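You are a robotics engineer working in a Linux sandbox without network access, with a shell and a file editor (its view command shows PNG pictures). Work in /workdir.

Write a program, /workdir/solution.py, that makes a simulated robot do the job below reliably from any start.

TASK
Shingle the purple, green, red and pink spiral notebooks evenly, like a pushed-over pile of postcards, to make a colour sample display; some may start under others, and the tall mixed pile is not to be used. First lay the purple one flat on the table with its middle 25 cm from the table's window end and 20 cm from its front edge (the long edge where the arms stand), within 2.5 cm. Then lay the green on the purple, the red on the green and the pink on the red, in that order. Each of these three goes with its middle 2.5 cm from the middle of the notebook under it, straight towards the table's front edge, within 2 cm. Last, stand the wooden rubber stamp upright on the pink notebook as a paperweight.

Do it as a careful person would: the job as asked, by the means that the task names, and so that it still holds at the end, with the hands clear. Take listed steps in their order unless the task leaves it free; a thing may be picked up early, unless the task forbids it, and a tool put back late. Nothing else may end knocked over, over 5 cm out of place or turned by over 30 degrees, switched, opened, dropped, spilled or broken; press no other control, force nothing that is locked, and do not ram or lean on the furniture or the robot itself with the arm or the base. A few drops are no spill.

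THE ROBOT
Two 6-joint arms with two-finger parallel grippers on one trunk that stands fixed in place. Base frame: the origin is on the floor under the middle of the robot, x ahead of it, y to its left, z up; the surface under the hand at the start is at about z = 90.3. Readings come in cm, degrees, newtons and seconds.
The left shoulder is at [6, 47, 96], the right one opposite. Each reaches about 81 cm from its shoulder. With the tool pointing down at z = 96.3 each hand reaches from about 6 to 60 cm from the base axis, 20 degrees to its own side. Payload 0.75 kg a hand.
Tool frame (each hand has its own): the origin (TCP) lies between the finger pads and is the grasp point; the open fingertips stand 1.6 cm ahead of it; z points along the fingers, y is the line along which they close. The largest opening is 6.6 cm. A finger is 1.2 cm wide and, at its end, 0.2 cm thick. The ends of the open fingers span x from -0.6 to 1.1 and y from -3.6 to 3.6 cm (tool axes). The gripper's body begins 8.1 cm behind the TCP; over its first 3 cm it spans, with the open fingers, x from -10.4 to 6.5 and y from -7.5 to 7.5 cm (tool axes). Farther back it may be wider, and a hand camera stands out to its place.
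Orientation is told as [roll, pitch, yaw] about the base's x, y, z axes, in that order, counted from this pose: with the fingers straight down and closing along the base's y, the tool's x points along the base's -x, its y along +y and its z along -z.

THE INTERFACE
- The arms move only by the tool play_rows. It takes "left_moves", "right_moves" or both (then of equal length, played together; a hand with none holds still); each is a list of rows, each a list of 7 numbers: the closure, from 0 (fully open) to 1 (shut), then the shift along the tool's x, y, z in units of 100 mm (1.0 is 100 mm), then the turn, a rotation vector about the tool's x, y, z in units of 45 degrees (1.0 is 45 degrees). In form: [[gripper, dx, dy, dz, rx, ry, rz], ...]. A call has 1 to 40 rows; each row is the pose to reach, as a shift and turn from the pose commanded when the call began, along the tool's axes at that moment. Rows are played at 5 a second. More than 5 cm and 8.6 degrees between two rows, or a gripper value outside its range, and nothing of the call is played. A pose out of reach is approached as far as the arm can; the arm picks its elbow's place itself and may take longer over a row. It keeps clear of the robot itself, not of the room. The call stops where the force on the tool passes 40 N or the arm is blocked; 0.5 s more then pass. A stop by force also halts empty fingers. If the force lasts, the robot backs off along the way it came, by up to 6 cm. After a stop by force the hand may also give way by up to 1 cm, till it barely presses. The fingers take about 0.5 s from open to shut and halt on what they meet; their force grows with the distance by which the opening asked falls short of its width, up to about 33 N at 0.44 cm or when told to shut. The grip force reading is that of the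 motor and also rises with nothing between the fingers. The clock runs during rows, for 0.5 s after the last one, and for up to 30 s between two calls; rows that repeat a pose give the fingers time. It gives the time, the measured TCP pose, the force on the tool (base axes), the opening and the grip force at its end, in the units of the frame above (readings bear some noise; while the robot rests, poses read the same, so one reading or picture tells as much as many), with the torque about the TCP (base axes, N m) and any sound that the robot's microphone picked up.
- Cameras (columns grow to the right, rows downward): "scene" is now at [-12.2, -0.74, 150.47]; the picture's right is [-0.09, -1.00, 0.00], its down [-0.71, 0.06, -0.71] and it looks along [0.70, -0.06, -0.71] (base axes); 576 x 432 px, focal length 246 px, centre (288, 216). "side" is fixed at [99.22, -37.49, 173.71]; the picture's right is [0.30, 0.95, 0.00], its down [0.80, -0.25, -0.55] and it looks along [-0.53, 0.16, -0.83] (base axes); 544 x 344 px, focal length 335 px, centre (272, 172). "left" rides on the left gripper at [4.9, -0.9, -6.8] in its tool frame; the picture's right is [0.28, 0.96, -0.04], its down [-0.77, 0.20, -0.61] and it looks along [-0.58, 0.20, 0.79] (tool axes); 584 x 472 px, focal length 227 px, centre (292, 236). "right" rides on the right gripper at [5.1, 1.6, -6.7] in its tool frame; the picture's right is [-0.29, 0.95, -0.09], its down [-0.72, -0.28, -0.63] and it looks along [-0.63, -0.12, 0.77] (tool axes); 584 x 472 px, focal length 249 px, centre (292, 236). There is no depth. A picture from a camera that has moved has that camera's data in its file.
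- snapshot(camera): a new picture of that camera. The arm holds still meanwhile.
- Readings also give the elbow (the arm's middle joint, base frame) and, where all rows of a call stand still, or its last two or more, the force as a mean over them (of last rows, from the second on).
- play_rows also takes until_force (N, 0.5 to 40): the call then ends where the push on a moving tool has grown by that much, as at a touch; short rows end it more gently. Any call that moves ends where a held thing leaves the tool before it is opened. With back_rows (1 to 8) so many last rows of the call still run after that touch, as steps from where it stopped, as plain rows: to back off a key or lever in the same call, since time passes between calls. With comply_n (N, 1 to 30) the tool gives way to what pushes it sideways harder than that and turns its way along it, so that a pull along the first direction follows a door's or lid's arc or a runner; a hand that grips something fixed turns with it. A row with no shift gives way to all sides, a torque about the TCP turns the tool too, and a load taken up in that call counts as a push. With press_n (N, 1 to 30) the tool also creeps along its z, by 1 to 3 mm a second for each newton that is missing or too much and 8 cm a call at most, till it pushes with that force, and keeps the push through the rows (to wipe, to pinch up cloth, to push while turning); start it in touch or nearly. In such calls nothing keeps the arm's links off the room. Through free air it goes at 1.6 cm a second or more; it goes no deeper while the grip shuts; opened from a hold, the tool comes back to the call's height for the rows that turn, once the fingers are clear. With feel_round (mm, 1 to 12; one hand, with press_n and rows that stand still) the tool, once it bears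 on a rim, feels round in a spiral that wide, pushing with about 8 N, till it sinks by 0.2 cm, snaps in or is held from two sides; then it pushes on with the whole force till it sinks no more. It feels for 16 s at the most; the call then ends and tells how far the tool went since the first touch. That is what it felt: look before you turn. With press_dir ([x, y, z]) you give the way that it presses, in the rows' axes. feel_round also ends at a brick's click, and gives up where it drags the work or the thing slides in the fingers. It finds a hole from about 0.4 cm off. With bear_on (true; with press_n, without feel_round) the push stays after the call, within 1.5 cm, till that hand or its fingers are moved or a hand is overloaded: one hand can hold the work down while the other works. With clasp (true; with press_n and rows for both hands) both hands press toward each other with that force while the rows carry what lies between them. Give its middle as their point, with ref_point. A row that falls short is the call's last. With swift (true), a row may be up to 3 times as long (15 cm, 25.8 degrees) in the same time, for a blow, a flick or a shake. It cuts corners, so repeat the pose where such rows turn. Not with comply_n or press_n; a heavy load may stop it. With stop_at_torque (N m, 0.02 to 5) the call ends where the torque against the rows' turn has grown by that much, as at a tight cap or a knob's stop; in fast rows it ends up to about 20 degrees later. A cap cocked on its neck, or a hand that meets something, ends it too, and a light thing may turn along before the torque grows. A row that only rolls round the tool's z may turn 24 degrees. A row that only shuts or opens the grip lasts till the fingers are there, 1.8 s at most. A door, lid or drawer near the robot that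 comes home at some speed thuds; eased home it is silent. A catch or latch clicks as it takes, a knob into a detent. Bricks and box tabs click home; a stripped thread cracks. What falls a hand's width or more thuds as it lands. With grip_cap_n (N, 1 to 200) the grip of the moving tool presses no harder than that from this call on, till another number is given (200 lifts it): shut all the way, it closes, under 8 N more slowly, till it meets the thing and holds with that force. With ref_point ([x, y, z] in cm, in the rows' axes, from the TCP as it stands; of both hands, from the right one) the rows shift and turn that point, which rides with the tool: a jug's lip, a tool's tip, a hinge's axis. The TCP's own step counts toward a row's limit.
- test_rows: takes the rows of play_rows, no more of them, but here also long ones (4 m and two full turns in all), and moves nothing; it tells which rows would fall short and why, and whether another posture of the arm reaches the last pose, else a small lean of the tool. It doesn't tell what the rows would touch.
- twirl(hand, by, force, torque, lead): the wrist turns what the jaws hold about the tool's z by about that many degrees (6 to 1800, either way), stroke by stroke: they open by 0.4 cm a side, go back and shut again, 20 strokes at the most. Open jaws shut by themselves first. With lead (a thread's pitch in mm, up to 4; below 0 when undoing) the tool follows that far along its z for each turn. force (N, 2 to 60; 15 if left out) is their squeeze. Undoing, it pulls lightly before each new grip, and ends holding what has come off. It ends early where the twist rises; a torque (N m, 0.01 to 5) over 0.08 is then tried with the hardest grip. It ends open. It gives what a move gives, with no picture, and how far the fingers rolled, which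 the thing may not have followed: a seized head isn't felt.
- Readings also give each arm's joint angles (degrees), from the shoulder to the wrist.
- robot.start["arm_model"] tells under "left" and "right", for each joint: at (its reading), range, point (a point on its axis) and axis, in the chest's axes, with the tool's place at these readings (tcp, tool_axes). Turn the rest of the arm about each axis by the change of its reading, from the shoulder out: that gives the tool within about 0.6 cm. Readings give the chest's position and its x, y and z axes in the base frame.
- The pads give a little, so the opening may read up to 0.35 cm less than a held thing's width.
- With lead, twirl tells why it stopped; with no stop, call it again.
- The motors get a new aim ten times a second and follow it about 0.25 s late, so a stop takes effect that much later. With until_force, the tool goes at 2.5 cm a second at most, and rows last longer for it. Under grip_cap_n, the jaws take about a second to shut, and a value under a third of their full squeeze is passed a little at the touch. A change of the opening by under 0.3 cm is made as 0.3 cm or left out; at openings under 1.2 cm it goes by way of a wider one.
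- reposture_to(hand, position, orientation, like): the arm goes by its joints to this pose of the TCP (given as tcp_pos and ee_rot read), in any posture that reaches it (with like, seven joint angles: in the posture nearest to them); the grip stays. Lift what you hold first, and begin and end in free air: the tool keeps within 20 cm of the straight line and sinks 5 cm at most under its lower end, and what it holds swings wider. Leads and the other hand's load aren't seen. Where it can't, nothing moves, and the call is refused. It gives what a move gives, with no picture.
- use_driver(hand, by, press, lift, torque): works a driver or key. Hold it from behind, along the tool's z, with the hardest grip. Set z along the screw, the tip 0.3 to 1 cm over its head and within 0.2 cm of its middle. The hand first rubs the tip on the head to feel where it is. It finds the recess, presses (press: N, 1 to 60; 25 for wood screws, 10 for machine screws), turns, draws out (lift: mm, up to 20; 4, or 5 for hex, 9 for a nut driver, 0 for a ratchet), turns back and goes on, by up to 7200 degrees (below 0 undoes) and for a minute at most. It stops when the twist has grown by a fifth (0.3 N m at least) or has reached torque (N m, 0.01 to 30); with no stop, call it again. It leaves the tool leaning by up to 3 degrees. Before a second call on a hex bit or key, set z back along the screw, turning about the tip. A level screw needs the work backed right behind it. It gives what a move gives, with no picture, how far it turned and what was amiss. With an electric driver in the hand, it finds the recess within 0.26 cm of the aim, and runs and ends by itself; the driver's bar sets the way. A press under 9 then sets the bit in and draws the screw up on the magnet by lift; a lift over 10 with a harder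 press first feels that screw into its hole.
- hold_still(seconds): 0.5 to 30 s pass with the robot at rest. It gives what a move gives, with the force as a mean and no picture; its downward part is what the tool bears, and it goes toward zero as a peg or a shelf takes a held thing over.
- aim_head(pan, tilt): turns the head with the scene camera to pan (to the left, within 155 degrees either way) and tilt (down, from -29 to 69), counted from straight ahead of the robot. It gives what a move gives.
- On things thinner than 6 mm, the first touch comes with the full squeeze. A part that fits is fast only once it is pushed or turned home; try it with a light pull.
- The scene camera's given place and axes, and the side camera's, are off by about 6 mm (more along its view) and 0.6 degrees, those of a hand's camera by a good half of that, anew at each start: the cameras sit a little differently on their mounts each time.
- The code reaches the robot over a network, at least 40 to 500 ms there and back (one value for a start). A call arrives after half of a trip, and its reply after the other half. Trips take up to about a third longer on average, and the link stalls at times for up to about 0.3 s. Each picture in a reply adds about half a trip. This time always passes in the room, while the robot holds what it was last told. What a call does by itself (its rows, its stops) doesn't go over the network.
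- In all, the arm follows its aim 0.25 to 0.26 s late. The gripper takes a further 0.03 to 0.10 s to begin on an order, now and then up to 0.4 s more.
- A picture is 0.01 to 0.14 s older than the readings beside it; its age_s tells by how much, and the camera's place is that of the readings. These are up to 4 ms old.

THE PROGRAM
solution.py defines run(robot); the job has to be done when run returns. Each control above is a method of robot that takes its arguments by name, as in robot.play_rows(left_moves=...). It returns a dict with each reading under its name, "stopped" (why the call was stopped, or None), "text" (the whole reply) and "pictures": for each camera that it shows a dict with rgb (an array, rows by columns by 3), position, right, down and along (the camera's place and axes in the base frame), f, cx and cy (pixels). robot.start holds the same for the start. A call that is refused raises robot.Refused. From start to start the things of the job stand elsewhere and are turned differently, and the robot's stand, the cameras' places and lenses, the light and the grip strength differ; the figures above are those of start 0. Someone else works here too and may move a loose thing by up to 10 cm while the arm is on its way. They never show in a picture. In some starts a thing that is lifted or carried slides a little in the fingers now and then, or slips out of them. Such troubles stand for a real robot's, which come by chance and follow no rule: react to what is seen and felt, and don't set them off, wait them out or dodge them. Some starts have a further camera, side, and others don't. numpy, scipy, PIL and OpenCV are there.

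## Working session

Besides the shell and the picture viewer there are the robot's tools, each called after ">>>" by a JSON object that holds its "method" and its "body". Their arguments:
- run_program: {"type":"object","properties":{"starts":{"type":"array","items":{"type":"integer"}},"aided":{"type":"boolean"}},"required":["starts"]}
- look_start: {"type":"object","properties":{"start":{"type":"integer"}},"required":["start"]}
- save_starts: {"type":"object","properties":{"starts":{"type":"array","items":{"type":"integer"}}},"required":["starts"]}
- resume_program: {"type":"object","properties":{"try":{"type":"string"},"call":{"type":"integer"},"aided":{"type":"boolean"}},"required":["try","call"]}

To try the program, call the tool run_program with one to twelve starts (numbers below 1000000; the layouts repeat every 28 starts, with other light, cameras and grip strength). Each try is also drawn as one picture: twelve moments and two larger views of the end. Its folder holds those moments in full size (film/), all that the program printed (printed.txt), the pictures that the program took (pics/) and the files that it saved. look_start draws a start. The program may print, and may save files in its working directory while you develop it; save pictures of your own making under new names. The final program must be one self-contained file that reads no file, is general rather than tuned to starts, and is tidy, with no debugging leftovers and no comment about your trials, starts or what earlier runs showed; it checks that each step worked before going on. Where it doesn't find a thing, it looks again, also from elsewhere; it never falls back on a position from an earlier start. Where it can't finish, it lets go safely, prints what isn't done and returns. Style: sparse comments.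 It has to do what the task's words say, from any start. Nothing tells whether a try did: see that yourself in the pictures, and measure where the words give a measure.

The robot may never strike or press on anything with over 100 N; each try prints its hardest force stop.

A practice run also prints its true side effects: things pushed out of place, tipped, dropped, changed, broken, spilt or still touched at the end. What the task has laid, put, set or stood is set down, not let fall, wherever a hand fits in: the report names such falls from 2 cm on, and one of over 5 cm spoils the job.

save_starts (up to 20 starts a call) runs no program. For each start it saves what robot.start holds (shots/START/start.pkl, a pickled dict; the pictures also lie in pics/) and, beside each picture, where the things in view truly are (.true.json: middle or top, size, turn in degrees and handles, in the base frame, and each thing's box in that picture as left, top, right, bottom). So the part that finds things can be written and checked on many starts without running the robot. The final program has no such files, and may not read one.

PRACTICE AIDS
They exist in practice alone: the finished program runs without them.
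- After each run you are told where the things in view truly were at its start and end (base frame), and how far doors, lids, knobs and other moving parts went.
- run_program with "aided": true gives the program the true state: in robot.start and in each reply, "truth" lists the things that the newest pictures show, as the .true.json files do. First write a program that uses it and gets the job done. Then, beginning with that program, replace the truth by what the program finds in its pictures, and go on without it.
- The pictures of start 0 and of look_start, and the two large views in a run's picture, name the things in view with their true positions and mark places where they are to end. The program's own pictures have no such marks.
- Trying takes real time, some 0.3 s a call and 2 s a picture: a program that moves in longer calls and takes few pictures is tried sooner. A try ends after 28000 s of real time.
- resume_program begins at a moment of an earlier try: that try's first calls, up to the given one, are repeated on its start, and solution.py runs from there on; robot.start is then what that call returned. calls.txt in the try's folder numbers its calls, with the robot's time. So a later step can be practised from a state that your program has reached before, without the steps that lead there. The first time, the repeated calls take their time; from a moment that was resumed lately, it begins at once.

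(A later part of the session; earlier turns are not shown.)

```bash
cd /workdir/dev && wc -l p1.py p2.py p3.py spy.py && cat p1.py
```

```text
  406 p1.py
  182 p2.py
  412 p3.py
   75 spy.py
 1075 total
"""Shingle four spiral notebooks and stand the rubber stamp on top.

The notebooks are wider than the jaws, so each is slid over the table's front edge,
pinched by its faces and let down on the display from the lower finger.

Lengths are in cm and angles in degrees. The table frame has its origin on the top at the
front corner of the window end, x away from the front edge, y to the left and z up.
"""
from contextlib import suppress
from dataclasses import dataclass, replace
from functools import cached_property
from itertools import takewhile

import cv2
import numpy as np
from scipy import ndimage
from scipy.optimize import least_squares
from scipy.spatial.transform import Rotation

X, Y, Z = np.eye(3)

ORDER = ("purple", "green", "red", "pink")
LENGTH, WIDTH, THICK = 12.4, 8.0, 0.8
FIRST_PLACE = np.array([20.0, -25.0, THICK])
SHINGLE_STEP = np.array([-2.5, 0.0, THICK])
BRINK = 2.6
MOST_STEPS, MOST_SETBACKS = 50, 9

COVER = (-6.0, 6.0, 3.7)
LABEL = (-4.65, -2.58, 2.33)
HUES = {"purple": (258, 332), "violet": (258, 301), "green": (105, 178),
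        "red": (342, 373), "pink": (305, 342), "wood": (15, 46)}
ROUGH_HEIGHT, TABLE_THICK = 90.0, 2.2
WORK_AREA = (-10.0, 56.0, -62.0, 8.0)

KNOB_HEIGHT, KNOB_RADIUS = 6.3, 1.42
NECK_HEIGHT, NECK_RADIUS = 3.9, 0.62

DOWN = np.diag([-1.0, 1.0, -1.0])
FINGERTIP = np.array([0.3, 0.0, 1.6])
WRIST, SAG = 20.0, 0.3
OPEN = 6.6
FINGER = np.array([[[0.83, 3.42, 1.6], [1.46, 4.68, -1.4]], [[-0.12, 3.27, 1.6], [0.76, 3.27, 1.6]],
                   [[-1.15, 3.55, -1.3], [-0.12, 3.27, 1.6]]])
FINGER_EDGES = np.concatenate([FINGER, FINGER[:, ::-1] * [1, -1, 1]])


class Trouble(Exception):
    """A step did not work out."""


def turn(vector):
    return Rotation.from_rotvec(vector, degrees=True).as_matrix()


def turn_of(matrix):
    return Rotation.from_matrix(matrix).as_rotvec(degrees=True)


def norm(vector):
    return float(np.linalg.norm(vector))


def wrap(angle, period=360.0):
    return (angle + period / 2) % period - period / 2


def square(middle, half):
    return middle[0] - half, middle[0] + half, middle[1] - half, middle[1] + half


def grid(area, height, cell):
    x, y = np.mgrid[area[0]:area[1]:cell, area[2]:area[3]:cell]
    return np.dstack([x, y, np.full_like(x, height)])


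def peak(points, score):
    return points.reshape(-1, 3)[score.argmax()]


def box_edges(near, far, half):
    corners = np.array([[far, half, 0], [far, -half, 0], [near, -half, 0], [near, half, 0]])
    return np.stack([corners, np.roll(corners, -1, axis=0)], axis=1)


@dataclass(frozen=True, eq=False)
class Camera:
    position: np.ndarray
    axes: np.ndarray
    focal: float
    centre: np.ndarray

    @classmethod
    def of(cls, picture):
        axes = np.column_stack([picture["right"], picture["down"], picture["along"]])
        centre = np.array([picture["cx"], picture["cy"]]) - 0.5
        return cls(np.array(picture["position"], float), axes, picture["f"], centre)

    def within(self, origin, axes):
        return replace(self, position=axes.T @ (self.position - origin), axes=axes.T @ self.axes)

    def carried(self, origin, axes):
        return replace(self, position=origin + axes @ self.position, axes=axes @ self.axes)

    def project(self, points):
        local = (points - self.position) @ self.axes
        return local[..., :2] / np.maximum(local[..., 2:], 0.5) * self.focal + self.centre

    def sample(self, image, points):
        return cv2.remap(image, self.project(points).astype(np.float32), None, cv2.INTER_LINEAR)

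    def behind(self, point, height):
        """The point at this height on the same line of sight."""
        ray = point - self.position
        return point + ray * (height - point[2]) / ray[2]


class View:
    """A picture with its camera in the table frame."""

    def __init__(self, rgb, camera):
        self.rgb = cv2.GaussianBlur(np.asarray(rgb, np.float32), (0, 0), 0.6)
        self.camera = camera
        self.hues = dict(HUES)

    @cached_property
    def white(self):
        table = self.camera.sample(self.rgb, grid((1, 66, -66, -1), 0.0, 0.5)).reshape(-1, 3)
        table = table[table.min(axis=1) > np.maximum(0.55 * table.max(axis=1), 25)]
        if len(table) < 50:
            return np.percentile(self.rgb, 85, axis=(0, 1)).astype(np.float32) + 1
        table = table[table[:, 1] > 0.6 * np.percentile(table[:, 1], 80)]
        unclipped = table[table.max(axis=1) < 250]
        if len(unclipped) > 0.03 * len(table):
            table = unclipped
        return np.median(table, axis=0)

    @cached_property
    def brightness(self):
        return (self.rgb / self.white).max(axis=2)

    @cached_property
    def hue_and_chroma(self):
        balanced = self.rgb / self.white
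        # Burnt-out parts of the table have lost the colour cast.
        chroma = np.minimum(np.ptp(balanced, axis=2), 2 * np.ptp(self.rgb, axis=2) / self.white.mean())
        return cv2.cvtColor(balanced, cv2.COLOR_RGB2HSV)[..., 0], chroma

    def attune(self, book):
        """Draw the line between pink and red by the hue that this notebook shows."""
        if book.colour not in ("pink", "red"):
            return
        hue, chroma = self.hue_and_chroma
        corners = self.camera.project(book.edges()[:4, 0]).astype(np.int32)
        inside = cv2.fillConvexPoly(np.zeros_like(hue), corners, 1.0)
        (low, line), (_, high) = HUES["pink"], HUES["red"]
        side = 1 if book.colour == "red" else -1
        shades = side * wrap(hue[inside * chroma > 0.25] - line)
        shades = shades[abs(shades) < 30]
        if len(shades) > 50 and np.median(shades) > -3:
            line += side * (np.median(shades) - 11)
            self.hues.update(pink=(low, line), red=(line, high))

    def tint(self, colour):
        hue, chroma = self.hue_and_chroma
        low, high = self.hues[colour]
        outside = np.abs(wrap(hue - (low + high) / 2)) - (high - low) / 2
        return np.clip(0.5 - outside / 6, 0, 1) * chroma

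    def mask(self, colour):
        return np.clip((self.tint(colour) - 0.07) / 0.12, 0, 1)


def normals_of(segments):
    along = segments[:, 1] - segments[:, 0]
    return along[:, ::-1] * [1, -1] / (np.linalg.norm(along, axis=1, keepdims=True) + 1e-9)


def find_steps(image, segments, reach, least, count):
    """Where the image falls most steeply across each segment, and whether it falls enough."""
    along = np.linspace(0.1, 0.9, count)[:, None]
    bases = segments[:, None, 0] * (1 - along) + segments[:, None, 1] * along
    across = np.arange(-1.5 * reach - 2, 1.5 * reach + 2.1, 0.25)
    lines = bases[:, :, None] + across[:, None] * normals_of(segments)[:, None, None]
    values = ndimage.map_coordinates(image, [lines[..., 1], lines[..., 0]], order=1, mode="nearest")
    blur = 4 * max(0.8, reach / 6)
    fall = -2.5 * blur * ndimage.gaussian_filter1d(values, blur, order=1, mode="nearest")
    fall[..., np.abs(across) > reach] = 0
    best = fall.argmax(axis=2)
    points = np.take_along_axis(lines, best[..., None, None], axis=2)[:, :, 0]
    inside = ((points > 3) & (points < np.array(image.shape[::-1]) - 4)).all(axis=2)
    return points, inside & (fall.max(axis=2) > least) & (np.abs(across[best]) < reach - 0.2)


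def fit_edges(outline, spread, stages, count=20, guess=0.0):
    """Fit the parameters of outline(), which gives pixel segments, to edges in images.

    Returns the parameters and the share of each segment that lies on an edge.
    """
    spread = np.array(spread, float)
    found = np.zeros(len(spread)) + guess

    def gaps(parameters):
        segments = outline(parameters)
        return np.einsum("ijk,ik->ij", points - segments[:, None, 0], normals_of(segments))

    for image, reach, least in stages:
        points, seen = find_steps(image, outline(found), reach, least, count)
        scale = max(0.5, reach / 6)
        found = least_squares(lambda p: np.append(gaps(p)[seen] / scale, p / spread), found,
                              loss="cauchy", x_scale=spread, max_nfev=25).x
    return found, (seen & (np.abs(gaps(found)) < 1.2)).mean(axis=1)


@dataclass(frozen=True, eq=False)
class Book:
    """A notebook: the middle of its cover, and the heading from its label to its other end."""
    colour: str
    top: np.ndarray
    heading: float
    labelled: bool
    slope: float = 0.0

    @property
    def skew(self):
        return wrap(self.heading, 180.0)

    @property
    def axes(self):
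        return turn(self.slope * Y) @ turn(self.heading * Z)

    def edges(self):
        boxes = [box_edges(*COVER)] + [box_edges(*LABEL)[:, ::-1]] * self.labelled
        return self.top + np.concatenate(boxes) @ self.axes.T

    def shifted(self, by, heading=0.0):
        return replace(self, top=self.top + by, heading=self.heading + heading)

    def squared_at(self, top):
        return self.shifted(top - self.top, -self.skew)

    def gap_to(self, other):
        """The gap between the two notebooks' bounding boxes, seen from above."""
        reach = (abs(self.axes) + abs(other.axes)) @ [LENGTH / 2, WIDTH / 2, 0]
        return (abs(self.top - other.top) - reach)[:2].max()

    def beyond_rim(self, points):
        local = abs((points - self.top) @ self.axes)
        return np.maximum(local[..., 0] - LENGTH / 2, local[..., 1] - WIDTH / 2)


def find_table(picture, height):
    """Origin and axes of the table frame in the base frame for a top at this height, or None."""
    camera = Camera.of(picture)
    grey = cv2.GaussianBlur(np.asarray(picture["rgb"], np.float32).mean(axis=2), (0, 0), 0.6)
    points = grid((5.0, 95.0, -45.0, 65.0), height, 0.5)
    grey = np.minimum(grey / np.float32(np.percentile(camera.sample(grey, points), 85) + 1e-3), 0.7)

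    def corner(yaw):
        top = camera.sample(grey, points @ turn(yaw * Z).T)
        ahead = ndimage.gaussian_filter1d(top, 1.5, axis=0, order=1)
        aside = -ndimage.gaussian_filter1d(top, 1.5, axis=1, order=1)
        score = np.minimum(ndimage.uniform_filter1d(ahead, 81, axis=1, origin=40, mode="constant"),
                           ndimage.uniform_filter1d(aside, 61, axis=0, origin=-30, mode="constant"))
        return score.max(), yaw, turn(yaw * Z) @ (peak(points, score) + 1.5 * X)

    _, yaw, origin = max((corner(yaw) for yaw in np.arange(-20.0, 20.1, 1.0)), key=lambda c: c[0])
    # The head looks at the front face, so the outline there is the underside's edge.
    edges = np.array([[[0, -60, -TABLE_THICK], [0, 0, -TABLE_THICK]], [[0, 0, 0], [55, 0, 0]]])

    def frame(p):
        return origin + [p[0], p[1], 0], turn((yaw + p[2]) * Z)

    def outline(p):
        return camera.within(*frame(p)).project(np.stack([edges[0], edges[1] @ turn(p[3] * Z)]))

    found, share = fit_edges(outline, (3, 3, 3, 2), [(grey, 6, 0.1), (grey, 3, 0.1)], count=50)
    return frame(found) if share.min() > 0.35 else None


def cover_pattern(heading, cell):
    """Weights over a notebook's plain half, labelled half, label and surroundings."""
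    along, across, _ = np.moveaxis(grid((-8.5, 8.51, -8.5, 8.51), 0.0, cell) @ turn(heading * Z), 2, 0)

    def inside(box, margin=0.0):
        return (along > box[0] - margin) & (along < box[1] + margin) & (abs(across) < box[2] + margin)

    cover = inside(COVER) & ~inside(LABEL, 0.2)
    parts = cover & (along > 0), cover & (along < -1), inside(LABEL, -0.2), inside(COVER, 1.0) & ~inside(COVER)
    return [(part / part.sum()).astype(np.float32) for part in parts]


def find_book(view, colour, height):
    """The notebook of this colour if most of its cover shows, else None."""
    cell = 0.34
    points = grid(WORK_AREA, height, cell)
    own, violet = (view.camera.sample(view.mask(name), points) for name in (colour, "violet"))
    # The purple cover is half violet and half nearly pink.
    near_half = 0.2 * own + 0.8 * violet if colour == "purple" else own - violet
    foreign = own + 8 * violet if colour == "pink" else own

    def mean(image, weights):
        return cv2.filter2D(image, -1, weights, borderType=cv2.BORDER_CONSTANT)

    best, book = 0.58, None
    find_book.score = 0  #DEV
    for heading in range(0, 360, 9):
        far, near, label, around = cover_pattern(heading, cell)
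        blank = 1 - mean(own, label)
        score = (0.4 * mean(own, far) + 0.6 * mean(near_half, near)) * (0.9 + 0.1 * blank) - 0.3 * mean(foreign, around)
        find_book.score = max(find_book.score, score.max())  #DEV
        if score.max() > best:
            labelled = bool(blank.flat[score.argmax()] > 0.35)
            best, book = score.max(), Book(colour, peak(points, score), float(heading), labelled)
    return book and track_book(view, book)


def track_book(view, book):
    """The notebook's place in the head's view, from a near guess; None if it is not there."""
    def outline(p):
        return view.camera.project(book.shifted([p[0], p[1], 0], p[2]).edges())

    view.attune(book)
    tint, spread = view.tint(book.colour), (2, 2, 10)
    found, _ = fit_edges(lambda p: outline(p)[:4], spread, [(tint, 7, 0.05), (tint, 4, 0.05)])
    found, share = fit_edges(outline, spread, [(tint, 3.5, 0.05), (tint, 2.5, 0.05)], guess=found)
    track_book.share = share  #DEV
    return book.shifted([found[0], found[1], 0], found[2]) if share.mean() > 0.45 else None


def bare_patch(view, colour, upper):
    """Middle and width of the widest part that shows of the notebook under this one."""
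    cell = 0.2
    points = grid(square(upper.top, 15), upper.top[2], cell)
    beyond = upper.beyond_rim(points)
    tint = view.camera.sample(view.tint(colour), points) * (beyond > 0)
    bare = tint > np.maximum(0.4 * ndimage.maximum_filter(tint, 15), 0.06)
    depth = ndimage.distance_transform_edt(bare, cell)
    depth[beyond > 1.5 * depth + 1] = 0
    return view.camera.behind(peak(points, ndimage.gaussian_filter(depth, 4)), THICK), 2 * depth.max()


def mount_by_fingers(view, mount):
    """A hand camera's true place in the tool frame, from the outline of the open fingers."""
    def shifted(p):
        return replace(mount, position=mount.position + p)

    dark = 1 - np.minimum(view.brightness, 0.7)
    found, share = fit_edges(lambda p: shifted(p).project(FINGER_EDGES), (0.3, 0.3, 0.3),
                             [(dark, reach, 0.08) for reach in (28, 12, 4)], count=12)
    mount_by_fingers.info = found, share  #DEV
    return shifted(found) if min(share[:3].mean(), share[3:].mean()) > 0.6 else None


def pose_by_book(view, mount, pose, book):
    """The tool's true pose from its camera's view of a known notebook; None if it doesn't fit."""
    view.attune(book)
    edges, spread = book.edges(), (1, 1, 1, 3, 3, 3)
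    tint, mask = view.tint(book.colour), view.mask(book.colour)
    solid = np.maximum(mask, ndimage.binary_fill_holes(mask > 0.5))

    def moved(p):
        return pose.position + p[:3], turn(p[3:]) @ pose.axes

    def outline(p):
        return mount.carried(*moved(p)).project(edges)

    found, _ = fit_edges(lambda p: outline(p)[:4], spread, [(solid, reach, 0.3) for reach in (48, 24, 12)])
    found, share = fit_edges(outline, spread, [(mask, 7, 0.3), (tint, 4, 0.06), (tint, 2.5, 0.06)], guess=found)
    pose_by_book.info = found, share, edges, mount.carried(*moved(found))  #DEV
    # The spiral may hide one edge.
    return moved(found) if np.sort(share)[1:].mean() > 0.65 else None


def handle_edges(foot, eye):
    """The outline of the stamp's neck and knob as seen from this point."""
    knob = foot + KNOB_HEIGHT * Z
    right = np.cross(knob - eye, Z)
    up = np.cross(right, knob - eye)
    right, up = right / norm(right), up / norm(up)
    arc = [knob + KNOB_RADIUS * (np.sin(a) * right + np.cos(a) * up) for a in np.radians(np.linspace(-108, 108, 10))]
    points = np.array([foot + NECK_HEIGHT * Z - NECK_RADIUS * right, *arc, foot + NECK_HEIGHT * Z + NECK_RADIUS * right])
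    return np.stack([points[:-1], points[1:]], axis=1)


def find_stamp(view, floor=0.0, area=WORK_AREA, doubt=0.01):
    """The foot of the upright stamp, or None; doubt is how far off the floor's height may be."""
    points, wood = grid(area, floor, 0.25), view.mask("wood")

    def at(height):
        return view.camera.sample(wood, points + height * Z)

    knob = at(KNOB_HEIGHT)
    handle = np.mean([at(height) for height in np.linspace(2.0, KNOB_HEIGHT + 1.0, 8)], axis=0)
    score = handle - 0.4 * (np.roll(knob, 12, axis=1) + np.roll(knob, -12, axis=1) + at(KNOB_HEIGHT + 2.6))
    score = ndimage.gaussian_filter(score, 1.2)
    find_stamp.score = score.max()  #DEV
    if score.max() < 0.5:
        return None
    foot = peak(points, score)
    edges = handle_edges(foot, view.camera.position)
    size = view.camera.focal / norm(foot + KNOB_HEIGHT * Z - view.camera.position)
    found, share = fit_edges(lambda p: view.camera.project(edges + p), (1.5, 1.5, doubt),
                             [(view.tint("wood"), max(2.5, part * size), 0.04) for part in (0.6, 0.3, 0.1)], count=4)
    find_stamp.info = found, share.mean(), view.camera.project(edges + found)  #DEV
    return foot + found
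```

```bash
cd /workdir/dev && cat p2.py
```

```text
from p1 import *  #DEV


def tool_axes(tilt, yaw, roll=0.0):
    """Fingers tilted below the horizon; the jaws close sideways at roll 0, up and down at 90."""
    return turn(yaw * Z) @ turn((tilt - 90) * Y) @ DOWN @ turn(roll * Z)


@dataclass(frozen=True, eq=False)
class Pose:
    position: np.ndarray
    axes: np.ndarray
    opening: float = OPEN

    @property
    def tip(self):
        return self.position + self.axes @ FINGERTIP

    def shifted(self, by, **changes):
        return replace(self, position=self.position + by, **changes)

    def steps_to(self, goal, pace):
        shift, swing = goal.position - self.position, turn_of(goal.axes @ self.axes.T)
        spread = goal.opening - self.opening
        count = int(max(norm(shift) / pace, norm(swing) / 8.0, abs(spread) / 2 / pace)) + 1
        return [Pose(self.position + s * shift, turn(s * swing) @ self.axes, self.opening + s * spread)
                for s in np.arange(1, count + 1) / count]

    def row_to(self, goal):
        shift = self.axes.T @ (goal.position - self.position)
        closure = np.clip(1 - goal.opening / OPEN, 0, 1)
        return np.r_[closure, shift / 10, turn_of(self.axes.T @ goal.axes) / 45].tolist()


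class Arm:
    """An arm moved by true poses in the table frame; offset and twist correct its readings."""

    def __init__(self, robot, name, table):
        self.robot, self.name, self.table = robot, name, table
        self.side = 1 if name == "left" else -1
        self.reply = robot.start
        self.aim = replace(self.reading, opening=OPEN)
        self.offset, self.twist, self.aligned = np.zeros(3), np.eye(3), False
        self.mount = None

    @property
    def reading(self):
        position, angles, opening = (self.reply[f"{self.name}_{key}"] for key in ("tcp_pos", "ee_rot", "opening"))
        axes = Rotation.from_euler("xyz", angles, degrees=True).as_matrix() @ DOWN
        return Pose(np.array(position, float), axes, opening)

    @property
    def pose(self):
        (origin, axes), reading = self.table, self.reading
        return Pose(axes.T @ (reading.position - origin) + self.offset,
                    self.twist @ axes.T @ reading.axes, reading.opening)

    @property
    def shoulder(self):
        start, (origin, axes) = self.robot.start, self.table
        return axes.T @ (np.add(start["chest position"], start["arm_model"][self.name]["point"][1]) - origin)

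    @property
    def rest(self):
        return Pose(self.shoulder + [22.0, -5.0 * self.side, 16.0], tool_axes(80, 0.0))

    @property
    def parked(self):
        return norm(self.pose.position - self.rest.position) < 5

    @property
    def holding(self):
        return self.aim.opening < 0.1 and self.reading.opening > 0.3

    def as_read(self, pose):
        origin, axes = self.table
        return Pose(origin + axes @ (pose.position - self.offset), axes @ self.twist.T @ pose.axes, pose.opening)

    def stretch(self, pose):
        return norm(pose.position - WRIST * pose.axes[:, 2] - self.shoulder)

    def bearing(self, point):
        x, y, _ = point - self.shoulder
        return np.degrees(np.arctan2(y, x))

    def pointing(self, place, tilt, opening=0.0, point=FINGERTIP):
        """This point of the tool at this place, with the fingers leaning away from the shoulder."""
        axes = tool_axes(tilt, self.bearing(place))
        return Pose(place - axes @ point, axes, opening)

    def steepest(self, tilt, *places):
        while tilt > 30 and max(self.stretch(self.pointing(place, tilt)) for place in places) > 57.5:
            tilt -= 5
        return tilt

    def pinching(self, tip, tilt, yaw, opening):
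        """One finger above the other, the lower one's tip at this place."""
        axes = tool_axes(tilt, yaw, 90 * self.side)
        half_gap = self.side * max(opening, THICK) / 2 * Y
        return Pose(tip + axes @ (half_gap - FINGERTIP), axes, opening)

    def move(self, *poses, pace=4.0, pause=0, **options):
        path = [self.aim]
        for pose in poses:
            path += path[-1].steps_to(self.as_read(pose), pace)
        path = path[1:] + path[-1:] * pause
        while path:
            part, path = path[:40], path[40:]
            rows = [self.aim.row_to(pose) for pose in part]
            self.reply = self.robot.play_rows(**{f"{self.name}_moves": rows}, **options)
            self.aim = part[-1]
            if self.reply["stopped"]:
                self.resync()
                raise Trouble(f"the {self.name} arm stopped: {self.reply['stopped']}")

    def resync(self):
        self.aim = replace(self.reading, opening=self.aim.opening)

    def settle(self, *poses, within=0.2, **options):
        """Move, then take out what the soft joints leave short of the last pose."""
        self.move(*poses, **options)
        goal = poses[-1]
        for _ in range(4):
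            self.resync()
            if norm(goal.tip - self.pose.tip) < within and norm(turn_of(goal.axes @ self.pose.axes.T)) < 7 * within:
                break
            self.move(goal)
        if norm(goal.tip - self.pose.tip) > within + 1:
            raise Trouble(f"the {self.name} arm falls short")

    def press(self, *poses, force, **options):
        down = self.aim.axes.T @ -Z
        self.move(*poses, press_n=force, press_dir=down.tolist(), **options)

    def look(self):
        picture = self.robot.snapshot(camera=self.name)["pictures"][self.name]
        pose, reading = self.pose, self.reading
        mount = self.mount or Camera.of(picture).within(reading.position, reading.axes)
        view = View(picture["rgb"], mount.carried(pose.position, pose.axes))
        if self.mount is None and reading.opening > OPEN - 0.2:
            self.mount = mount_by_fingers(view, mount)
            note("mount", self.name, *mount_by_fingers.info)  #DEV
            view.camera = (self.mount or mount).carried(pose.position, pose.axes)
        return view

    def align(self, book):
        """Correct the readings by the hand camera's view of a notebook whose place is known."""
        view, pose = self.look(), self.pose
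        true = pose_by_book(view, view.camera.within(pose.position, pose.axes), pose, book)
        note("align", self.name, book.colour, *pose_by_book.info[:2])  #DEV
        draw(view, pose_by_book.info[3].project(pose_by_book.info[2]))  #DEV
        if true is None or norm(true[0] - pose.position) > (2.4 if self.aligned else 4.0):
            raise Trouble(f"the {book.colour} notebook is not where it was")
        self.offset = self.offset + true[0] - pose.position
        self.twist = true[1] @ pose.axes.T @ self.twist
        self.aligned = True
        note("  bias", self.offset, turn_of(self.twist), self.reply[self.name + "_joint angles"])  #DEV

    def hover(self, place, tilt):
        self.move(self.pointing(place, tilt, OPEN, 16 * Z))

    def park(self):
        if not self.parked:
            pose = self.pose
            self.move(pose.shifted(max(0.0, 16 - pose.position[2]) * Z, opening=self.aim.opening), self.rest, pace=4.8)

    def let_go(self):
        self.resync()
        pose = replace(self.pose, opening=OPEN)
        self.move(pose, pace=0.6)
        self.move(pose.shifted(-6 * pose.axes[:, 2]), pace=1.5)

    def withdraw(self):
        """Set down whatever is still held and back away."""
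        self.aligned = False
        if self.holding:
            self.press(replace(self.pose, opening=0.0), force=3, pause=20)
            self.let_go()
        elif not self.parked:
            pose = self.pose
            self.move(pose.shifted(-6 * pose.axes[:, 2], opening=self.aim.opening), pace=1.5)
        self.park()
```

```bash
cd /workdir/dev && cat p3.py; cat spy.py; cat build.py
```

```text
from p2 import *  #DEV


@dataclass
class Pinch:
    """A grip on a notebook's near end, this deep and with the notebook twisted this much in it."""
    arm: Arm
    depth: float
    twist: float = 0.0

    def pose(self, place, height, tilt, opening=0.0):
        """The notebook's near edge at this height above where it lies at this place."""
        edge = place.top * [1, 1, 0] - turn(place.skew * Z) @ X * LENGTH / 2 + height * Z
        tip = edge + self.depth * tool_axes(tilt, place.skew)[:, 2]
        return self.arm.pinching(tip, tilt, place.skew - self.twist, opening)

    def clearing(self, place, height, tilt, opening=0.0):
        """As pose, but with the far edge at this height."""
        return self.pose(place, height + LENGTH * np.sin(np.radians(tilt)), tilt, opening)

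    def take(self, book):
        arm, level = self.arm, book.top[2] - THICK
        ahead = turn(book.skew * Z) @ X
        axes = tool_axes(25, book.skew, 90 * arm.side)
        arm.move(Pose(book.top - 11 * ahead + 7.5 * Z - 0.7 * axes[:, 0], axes))
        arm.align(book)
        under = self.pose(book, level - 1.0, 12, 5.0)
        arm.settle(under.shifted(-3 * ahead), within=0.5, pace=2.5)
        arm.settle(under, pace=1.0)
        state(arm, "under")  #DEV
        # The hand rises as the jaws shut, so that the upper finger never levers the notebook.
        arm.move(self.pose(book, level + 2.6, 12, 1.6), self.pose(book, level + 3.0, 12), pace=0.7, pause=1)
        state(arm, "shut")  #DEV
        if not 0.3 < arm.pose.opening < 1.1:
            arm.move(under, pace=0.7)
            raise Trouble(f"the pinch missed the {book.colour} notebook")

    def measure_twist(self, view, book):
        pose = self.arm.pose
        along = pose.axes[:, 2]
        yaw, slope = np.degrees([np.arctan2(along[1], along[0]), -np.arcsin(along[2])])
        held = book.squared_at(pose.tip + (LENGTH / 2 - self.depth) * along + THICK / 2 * Z)
        found = track_book(view, replace(held, slope=slope))
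        seen(view, found or held, "held" if found else "held LOST")  #DEV
        if found: note("resid", self.arm.name, found.top - held.top, found.skew - yaw)  #DEV
        if found and abs(found.skew - yaw) > 3:
            self.twist = found.skew - yaw
            note("TWIST", self.twist)  #DEV

    def let_down(self, place):
        """Rest the far edge first, then lower the near edge on the opening lower finger."""
        arm, level = self.arm, place.top[2] - THICK
        arm.settle(self.clearing(place, level + 1.6, 25), pace=1.5, within=0.5)
        arm.settle(self.clearing(place, level + 0.6, 25), pace=1.0, within=0.3)
        state(arm, "down")  #DEV
        if not arm.holding:
            raise Trouble(f"the {place.colour} notebook slipped")
        lowered = self.pose(place, max(level - 0.3, 0.8 + 0.7 * self.depth), 45, OPEN)
        arm.move(self.clearing(place, level + 0.3, 25, 1.6), lowered, pace=0.35)
        arm.move(lowered.shifted(-(self.depth + 1.5) * X), pace=0.5)
        arm.move(lowered.shifted(-6 * X + 4 * Z))


@dataclass
class KnobGrip:
    """A grip on the stamp's knob with the fingers tilted this much."""
    arm: Arm
    tilt: float

    def pose(self, foot, opening=0.0):
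        return self.arm.pointing(foot + KNOB_HEIGHT * Z, self.tilt, opening, [0.1, 0, -0.5])

    def take(self, foot):
        """Close in on the stamp by the hand's camera and grip it; returns where it stands."""
        arm, floor = self.arm, foot[2]
        for standoff, leeway in (7.0, 4.0), (0.0, 1.8):
            pose = self.pose(foot, OPEN)
            arm.settle(pose.shifted(-standoff * pose.axes[:, 2]), within=0.4, pace=2.0)
            view = arm.look()
            found = find_stamp(view, floor, square(foot, leeway + 1), doubt=0.4)
            note("stamp", found, find_stamp.score, *find_stamp.info[:2])  #DEV
            draw(view, find_stamp.info[2])  #DEV
            if found is None or norm(found - foot) > leeway:
                raise Trouble("the stamp is not where it was")
            foot = found
        arm.settle(self.pose(foot, OPEN), within=0.25)
        arm.move(self.pose(foot), pace=0.5, pause=1)
        state(arm, "stamp shut")  #DEV
        if not arm.holding:
            arm.let_go()
            raise Trouble("the grip missed the stamp")
        return foot

    def lift(self, height):
        pose = self.arm.pose
        rise = self.pose(height * Z).position[2] - pose.position[2]
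        self.arm.settle(pose.shifted(rise * Z, opening=0.0), pace=1.5, within=0.4)

    def stand(self, foot, height):
        arm = self.arm
        arm.move(self.pose(foot + (height - foot[2]) * Z), pace=1.5)
        arm.settle(self.pose(foot + 1.5 * Z), pace=1.5, within=0.3)
        arm.press(self.pose(foot + 0.7 * Z), force=3, pace=0.4, pause=8)
        state(arm, "stamp down")  #DEV
        note("  dz", arm.pose.position - self.pose(foot).position)  #DEV
        if abs(arm.pose.position[2] - self.pose(foot).position[2]) > 1.3:
            raise Trouble("the stamp found no footing")
        arm.let_go()


class Job:
    def __init__(self, robot):
        self.robot = robot
        self.table = (ROUGH_HEIGHT * Z, np.eye(3))
        self.arms = [Arm(robot, name, self.table) for name in ("left", "right")]
        self.overview = None
        self.levelled = False
        self.beneath = {}
        self.laid = []
        self.nudges = dict.fromkeys(ORDER, 0)
        self.stamp_home = None
        self.done = False

    def head_picture(self):
        return self.robot.snapshot(camera="scene")["pictures"]["scene"]

    def look(self):
        picture = self.head_picture()
        return View(picture["rgb"], Camera.of(picture).within(*self.table))

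    def arm_for(self, *places):
        return min(self.arms, key=lambda arm: max(norm(place - arm.shoulder) for place in places))

    def adopt(self, table):
        self.table = table
        for arm in self.arms:
            arm.table, arm.aligned = table, False
        note("table", table[0], turn_of(table[1]))  #DEV

    def survey(self):
        for pan, tilt in (0, 48), (12, 42), (-12, 54):
            self.robot.aim_head(pan=pan, tilt=tilt)
            picture = self.head_picture()
            table = find_table(picture, ROUGH_HEIGHT)
            if table:
                self.overview = picture
                return self.adopt(table)
        raise Trouble("the table's corner is not to be seen")

    def level(self, arm):
        """Take the table's height from the first close look at a notebook."""
        self.adopt(find_table(self.overview, ROUGH_HEIGHT - arm.offset[2] - SAG) or self.table)
        self.levelled = True

    def search(self, view, name, find):
        """What find makes out in this view, or else in a view from either hand."""
        found = find(view)
        for arm in self.arms:
            if found is None:
                bearing = arm.bearing(FIRST_PLACE)
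                arm.move(Pose(arm.shoulder + turn(bearing * Z) @ [28, 0, 18], tool_axes(85, bearing)))
                found = find(arm.look())
                arm.park()
        if found is None:
            raise Trouble(f"the {name} is not to be seen")
        return found

    def locate(self, view, colour, showing):
        """The notebook, at the height of what it lies on."""
        book = showing.get(colour) or find_book(view, colour, 2 * THICK)
        if book is None:
            return None
        hidden = self.beneath.get(colour)
        height = 2 * THICK if hidden and hidden not in showing else THICK
        if self.laid:
            on_display = view.camera.behind(book.top, self.laid[-1].top[2] + THICK)
            if self.laid[-1].beyond_rim(on_display) < 0:
                height = on_display[2]
        book = replace(book, top=view.camera.behind(book.top, height))
        book = track_book(view, book) or book
        if colour == ORDER[min(len(self.laid), 3)]: seen(view, book, "locate")  #DEV
        return book

    def take_stock(self, view):
        """The notebooks whose covers show; one of these no longer counts as laid until checked."""
        showing = {colour: book for colour in ORDER if (book := find_book(view, colour, 2 * THICK))}
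        self.laid = list(takewhile(lambda book: book.colour not in showing, self.laid))
        if not self.laid and not self.beneath:
            for colour in ORDER:
                uppers = [book for book in showing.values() if book.colour not in self.beneath]
                if uppers and colour not in showing:
                    self.beneath[max(uppers, key=lambda book: bare_patch(view, colour, book)[1]).colour] = colour
            note("beneath", self.beneath)  #DEV
        for upper, lower in self.beneath.items():
            if upper in showing and lower not in showing:
                patch, width = bare_patch(view, lower, showing[upper])
                if width > 4.5:
                    showing[lower] = replace(showing[upper], colour=lower, top=patch)
        return showing

    def advance(self):
        """Look at the table and do the next thing that is needed."""
        for arm in self.arms:
            arm.park()
        if self.overview is None:
            self.survey()
        view = self.look()
        if len(self.laid) == len(ORDER) and self.stamp_stands(view):
            self.done = True
            return
        showing = self.take_stock(view)
        for colour in ORDER[len(self.laid):]:
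            book = self.search(view, f"{colour} notebook", lambda view: self.locate(view, colour, showing))
            goal = book.squared_at(self.laid[-1].top + SHINGLE_STEP if self.laid else FIRST_PLACE)
            if abs(goal.top[2] - book.top[2]) > THICK / 2 or norm(goal.top - book.top) > 6:
                later = ORDER[len(self.laid) + 1:]
                return self.fetch(view, book, goal, [self.locate(view, c, showing) for c in later if c in showing])
            if not self.adjust(book, goal):
                return
            self.laid.append(book)
        self.move_stamp(self.search(view, "upright stamp", self.locate_stamp), self.stamp_place, self.laid[-1])

    def fetch(self, view, book, goal, waiting):
        """Take the notebook one step nearer to its place on the display."""
        lane = [goal, goal.shifted((BRINK - goal.top[0]) * X)]
        foot = self.locate_stamp(view)
        if self.stamp_home is None:
            self.stamp_home = foot
        elif foot is not None and norm(foot - self.stamp_home) > 4 and goal.beyond_rim(foot) < 2:
            return self.move_stamp(foot, self.stamp_home, book)
        for other in waiting:
            if min(other.gap_to(place) for place in lane) < 1:
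                return self.bring_forward(view, other, [b for b in waiting + [book] if b is not other], lane)
        crowded = any(book.gap_to(other) < 0 for other in waiting + self.laid)
        if crowded or book.top[0] > BRINK + 1 or abs(book.skew) > 15:
            return self.bring_forward(view, book, waiting)
        self.carry(book, goal)

    def bring_forward(self, view, book, others, reserved=()):
        """Slide the notebook towards the nearest free stretch of the front edge."""
        others = others + self.laid
        places = [book.squared_at([BRINK, y, book.top[2]]) for y in np.arange(-58.0, -6.0, 0.2)]
        free = [place for place in places if all(place.gap_to(other) > 1 for other in (*others, *reserved))]
        place = min(free or places, key=lambda place: norm(place.top - book.top))
        leaning = any(book.gap_to(other) < -0.7 for other in others)
        spot, way = book.top + (0.0 if leaning else 2.0) * X, place.top - book.top
        if book.colour in self.beneath and book.top[2] > 1.5 * THICK:
            # Go in short strokes while it is not sure that the lower notebook comes along.
            patch, width = bare_patch(view, self.beneath[book.colour], book)
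            note("patch", patch, width)  #DEV
            if width > 2.0:
                spot = patch
            else:
                strokes = int(norm(way) / (4.6 - max(width, 1.0))) + 1
                place = book.squared_at(book.top + way / strokes)
        self.slide(book, place, spot, leaning)

    def slide(self, book, place, spot, leaning=False):
        """Press on this spot and draw the notebook to this place; two fingertips also turn it."""
        arm = self.arm_for(book.top, FIRST_PLACE)
        tilt = arm.steepest(65, spot, spot + place.top - book.top)
        swing = np.clip(-book.skew, -35, 35) if abs(book.skew) > 10 else 0.0
        touch = arm.pointing(book.top, tilt, 4.0) if swing else arm.pointing(spot, tilt)
        arm.hover(book.top, tilt)
        if not leaning:
            arm.align(book)
        arm.settle(touch.shifted((3.0 if leaning else 1.0) * Z), within=0.4, pace=2.5)
        arm.press(touch.shifted((2.0 if leaning else 0.5) * Z), force=3, pause=12 if leaning else 8)
        state(arm, "pressed")  #DEV
        view = self.look()
        found = track_book(view, book)
        seen(view, found or book, "track" if found else "track LOST")  #DEV
        if found is None:
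            raise Trouble(f"the {book.colour} notebook is not under the fingers")
        about = turn(swing * Z)
        end = Pose(place.top + about @ (touch.position - found.top), about @ touch.axes, touch.opening)
        arm.press(end.shifted((2.0 if leaning else 0.5) * Z), force=3, pace=1.0)
        state(arm, "dragged")  #DEV
        arm.move(end.shifted(3.5 * Z), pace=1.0)
        arm.resync()
        if not self.levelled and not leaning:
            self.level(arm)

    def carry(self, book, goal):
        arm = self.arm_for(book.top, goal.top)
        pinch = Pinch(arm, 1.25 if book.top[2] > 1.5 * THICK else 1.8)
        pinch.take(book)
        height = max(goal.top[2], book.top[2], 2 * THICK) + 0.7
        raised = pinch.clearing(book.shifted(X), height, 10)
        try:
            arm.move(raised, pinch.clearing(goal.shifted((BRINK + 1 - goal.top[0]) * X), height, 10), pace=1.5)
            state(arm, "carried")  #DEV
            view = self.look()
            self.check_display(view)
            pinch.measure_twist(view, book)
            pinch.let_down(goal.shifted(-0.25 * X))
        except Trouble:
            if arm.holding:
                arm.move(raised, pace=1.5)
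                pinch.let_down(book.shifted(X))
            raise

    def check_display(self, view):
        if not self.laid:
            return
        top = self.laid[-1]
        found = track_book(view, top)
        seen(view, found or top, "display" if found else "display LOST")  #DEV
        if found is None or norm(found.top - top.top) > 1.2:
            found = find_book(view, top.colour, top.top[2])
            if found and norm(found.top - top.top) > 1.2:
                raise Trouble(f"the {top.colour} notebook has moved")

    def adjust(self, book, goal):
        """True if the notebook lies well enough; otherwise it is moved nearer to its place."""
        miss = goal.top - book.top
        note("miss", book.colour, miss, book.skew)  #DEV
        # The pile tips if its steps come out only a little too long.
        too_long, too_far = (0.25, 1.0) if self.nudges[book.colour] < 2 else (0.5, 1.6)
        if norm(miss) < too_far and (miss[0] < too_long or not self.laid):
            return True
        self.nudges[book.colour] += 1
        if not self.laid:
            self.slide(book, goal, book.top)
        else:
            way = X if miss[0] > too_long or abs(miss[0]) > abs(miss[1]) else Y
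            self.nudge(book, way * (miss + 0.15 * self.nudges[book.colour] * np.sign(miss)))
        return False

    def nudge(self, book, shift):
        """Push the notebook by an edge, along x or along y."""
        way = shift / norm(shift)
        below = 0.45 if way[0] < 0 else THICK
        touch = book.top - way * [LENGTH / 2, WIDTH / 2, 0] - below * Z
        arm = self.arm_for(book.top)
        tilt = arm.steepest(65, touch + 3 * Z - 1.5 * way)
        arm.hover(book.top, tilt)
        arm.align(book)
        start = arm.pointing(touch - 1.5 * way, tilt)
        arm.settle(start.shifted(2 * Z), within=0.4, pace=2.5)
        arm.settle(start, pace=1.0)
        arm.settle(start.shifted(1.5 * way + shift), pace=0.3, within=0.15)
        state(arm, "NUDGED")  #DEV
        note("  aim", touch + shift)  #DEV
        arm.move(start, start.shifted(4 * Z), pace=1.0)

    @property
    def stamp_place(self):
        """On the top notebook, but also above the bottom one so that the pile cannot tip."""
        bottom, top = self.laid[0].top, self.laid[-1].top
        return top + np.clip(bottom[0] - 5.0 - top[0], 1.0, 2.6) * X

    def locate_stamp(self, view):
        """The stamp's foot, on the display or on the table."""
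        for book in reversed(self.laid):
            foot = find_stamp(view, book.top[2], square(book.top, 9))
            if foot is not None and book.beyond_rim(foot) < -0.5:
                return foot
        return find_stamp(view)

    def stamp_stands(self, view):
        top = self.laid[-1]
        foot, found = self.locate_stamp(view), track_book(view, top)
        note("stands?", foot, self.stamp_place, find_stamp.score, found and found.top - top.top, track_book.share)  #DEV
        if foot is None or found is None:
            return False
        return norm(foot - self.stamp_place) < 2 and norm(found.top - top.top) < 1.2

    def move_stamp(self, foot, goal, landmark):
        note("stamp", foot, find_stamp.score, *find_stamp.info[:2])  #DEV
        arm = self.arm_for(foot, goal)
        height = len(self.laid) * THICK + 1.8
        knobs = [place + (height - place[2] + KNOB_HEIGHT) * Z for place in (foot, goal)]
        grip = KnobGrip(arm, arm.steepest(50, *knobs))
        arm.hover(landmark.top, grip.tilt)
        arm.align(landmark)
        foot = grip.take(foot)
        try:
            grip.lift(height)
            self.check_display(self.look())
            grip.stand(goal, height)
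        except Trouble:
            if arm.holding:
                grip.lift(height)
                grip.stand(foot, height)
            raise

    def left_undone(self):
        return [f"laying the {colour} notebook" for colour in ORDER[len(self.laid):]] + ["standing the stamp on top"]


def run(robot):
    robot = Spy(robot)  #DEV
    job = Job(robot)
    setbacks = 0
    for _ in range(MOST_STEPS):
        try:
            job.advance()
        except (Trouble, robot.Refused) as trouble:
            print(f"Setback: {trouble}")
            note("TROUBLE", str(trouble))  #DEV
            setbacks += 1
            for arm in job.arms:
                with suppress(Trouble, robot.Refused):
                    arm.withdraw()
        if job.done or setbacks > MOST_SETBACKS:
            break
    for arm in job.arms:
        with suppress(Trouble, robot.Refused):
            arm.withdraw()
    print("Done." if job.done else f"Not done: {', '.join(job.left_undone())}.")
    robot.save()  #DEV


import pickle, time
np.set_printoptions(precision=2, suppress=True, linewidth=250)
SPY = []


class Spy:
    def __init__(s, robot):
        s.r = robot; s.start = robot.start; s.log = []; s.f = open('notes.txt', 'w'); s.t = 0; s.frame = None; s.before = None
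        SPY.append(s); s.add('start', {}, robot.start); s.cpu = time.process_time()

    def things(s, o):
        tr = o.get('truth') or []
        if s.frame is None and tr:
            tab = [t for t in tr if 'table' in t['name']][0]; zt = tab['top'][2]
            top = sorted([t for t in tr if t['name'] == 'spiral notebook' and zt + .7 < t['centre'][2] < zt + 2], key=lambda t: t['centre'][1])
            if len(top) == 2:
                v = np.array(top[1]['centre']) - top[0]['centre']; v[2] = 0; v /= np.linalg.norm(v); u = np.array([v[1], -v[0], 0])
                s.frame = np.array(tab['top']) - 28 * u + 25 * v, np.column_stack([u, v, Z])
                note('true frame', s.frame[0], np.degrees(np.arctan2(u[1], u[0])))
        if s.frame is None: return []
        yaw = np.degrees(np.arctan2(s.frame[1][1, 0], s.frame[1][0, 0]))
        return [(t['name'][0], s.frame[1].T @ (np.array(t['centre']) - s.frame[0]), wrap(t['yaw'] - yaw + 90, 180), t['tilt']) for t in tr if t['name'] in ('spiral notebook', 'rubber stamp') and (s.frame[1].T @ (np.array(t['centre']) - s.frame[0]))[1] > -62]

    def add(s, name, k, o):
        s.t = o.get('time_s', s.t)
        keep = dict(o)
        keep['pictures'] = {c: {**p, 'rgb': cv2.imencode('.png', np.ascontiguousarray(p['rgb']))[1]} for c, p in (o.get('pictures') or {}).items()}
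        s.log.append((name, k, keep))
        if o.get('stopped'): note('STOPPED', o['stopped'])
        for w in ('thud', 'sound', 'hear'):
            if w in o.get('text', '') and name != 'start':
                note('SOUND', [l for l in o['text'].splitlines() if w in l]); break
        if o.get('pictures'):
            s.now = s.things(o)
            new = [t for t in s.now if not any(norm(t[1] - b[1]) < .25 and abs(t[2] - b[2]) < 2 and t[0] == b[0] for b in s.before or [])]
            s.before = (s.before or [])[-40:] + new
            if new: note('   truth', *[f"{t[0]}{t[1].round(1)} y{t[2]:.0f} t{t[3]}" for t in new])

    def __getattr__(s, name):
        f = getattr(s.r, name)
        if name == 'Refused': return f
        def call(**k):
            o = f(**k); s.add(name, k, o); return o
        return call

    def save(s):
        note('cpu', time.process_time() - s.cpu); s.f.close()
        pickle.dump(s.log, open('log.pkl', 'wb'))


def note(*a):
    s = SPY[-1]
    print(len(s.log) - 1, '%.0fs' % s.t, *[np.round(v, 2) if isinstance(v, (float, np.floating, np.ndarray)) or (isinstance(v, list) and v and isinstance(v[0], float)) else v for v in a], file=s.f, flush=True)


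def state(arm, tag):
    o = arm.reply
    note(tag, arm.name, 'tip', arm.pose.tip, 'F', o[arm.name + '_wrist_force'], 'open', o[arm.name + '_opening'])


def draw(view, segments):
    k = 2
    im = cv2.resize(view.rgb.clip(0, 255).astype(np.uint8)[..., ::-1], None, fx=k, fy=k)
    for a, b in segments:
        cv2.line(im, tuple(np.clip((a + .5) * k, -9999, 9999).astype(int).tolist()), tuple(np.clip((b + .5) * k, -9999, 9999).astype(int).tolist()), (0, 255, 255), 1)
    cv2.imwrite('d%03d.jpg' % (len(SPY[-1].log) - 1), im)


def seen(view, book, tag):
    near = sorted([t for t in SPY[-1].now if t[0] == 's'], key=lambda t: norm((t[1] + .4 * Z - book.top) * [1, 1, 3]))
    err = ('err', book.top - .4 * Z - near[0][1], wrap(book.heading - near[0][2], 180)) if near else ()
    note(tag, book.colour, book.top, book.heading, track_book.share, *err)
    draw(view, view.camera.project(book.edges()))
import sys,re
dev=len(sys.argv)>1
s=''
for f in ('p1','p2','p3'):
    for l in open(f'/workdir/dev/{f}.py'):
        if re.match(r'from p\d import',l): continue
        if l.rstrip().endswith('#DEV') and not dev: continue
        s+=l
if dev: s+=open('/workdir/dev/spy.py').read()
for f in sys.argv[2:]: s+=open(f).read()
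open('/workdir/solution.py','w').write(s)
compile(s,'solution.py','exec');print(len(s.splitlines()),'lines')
```

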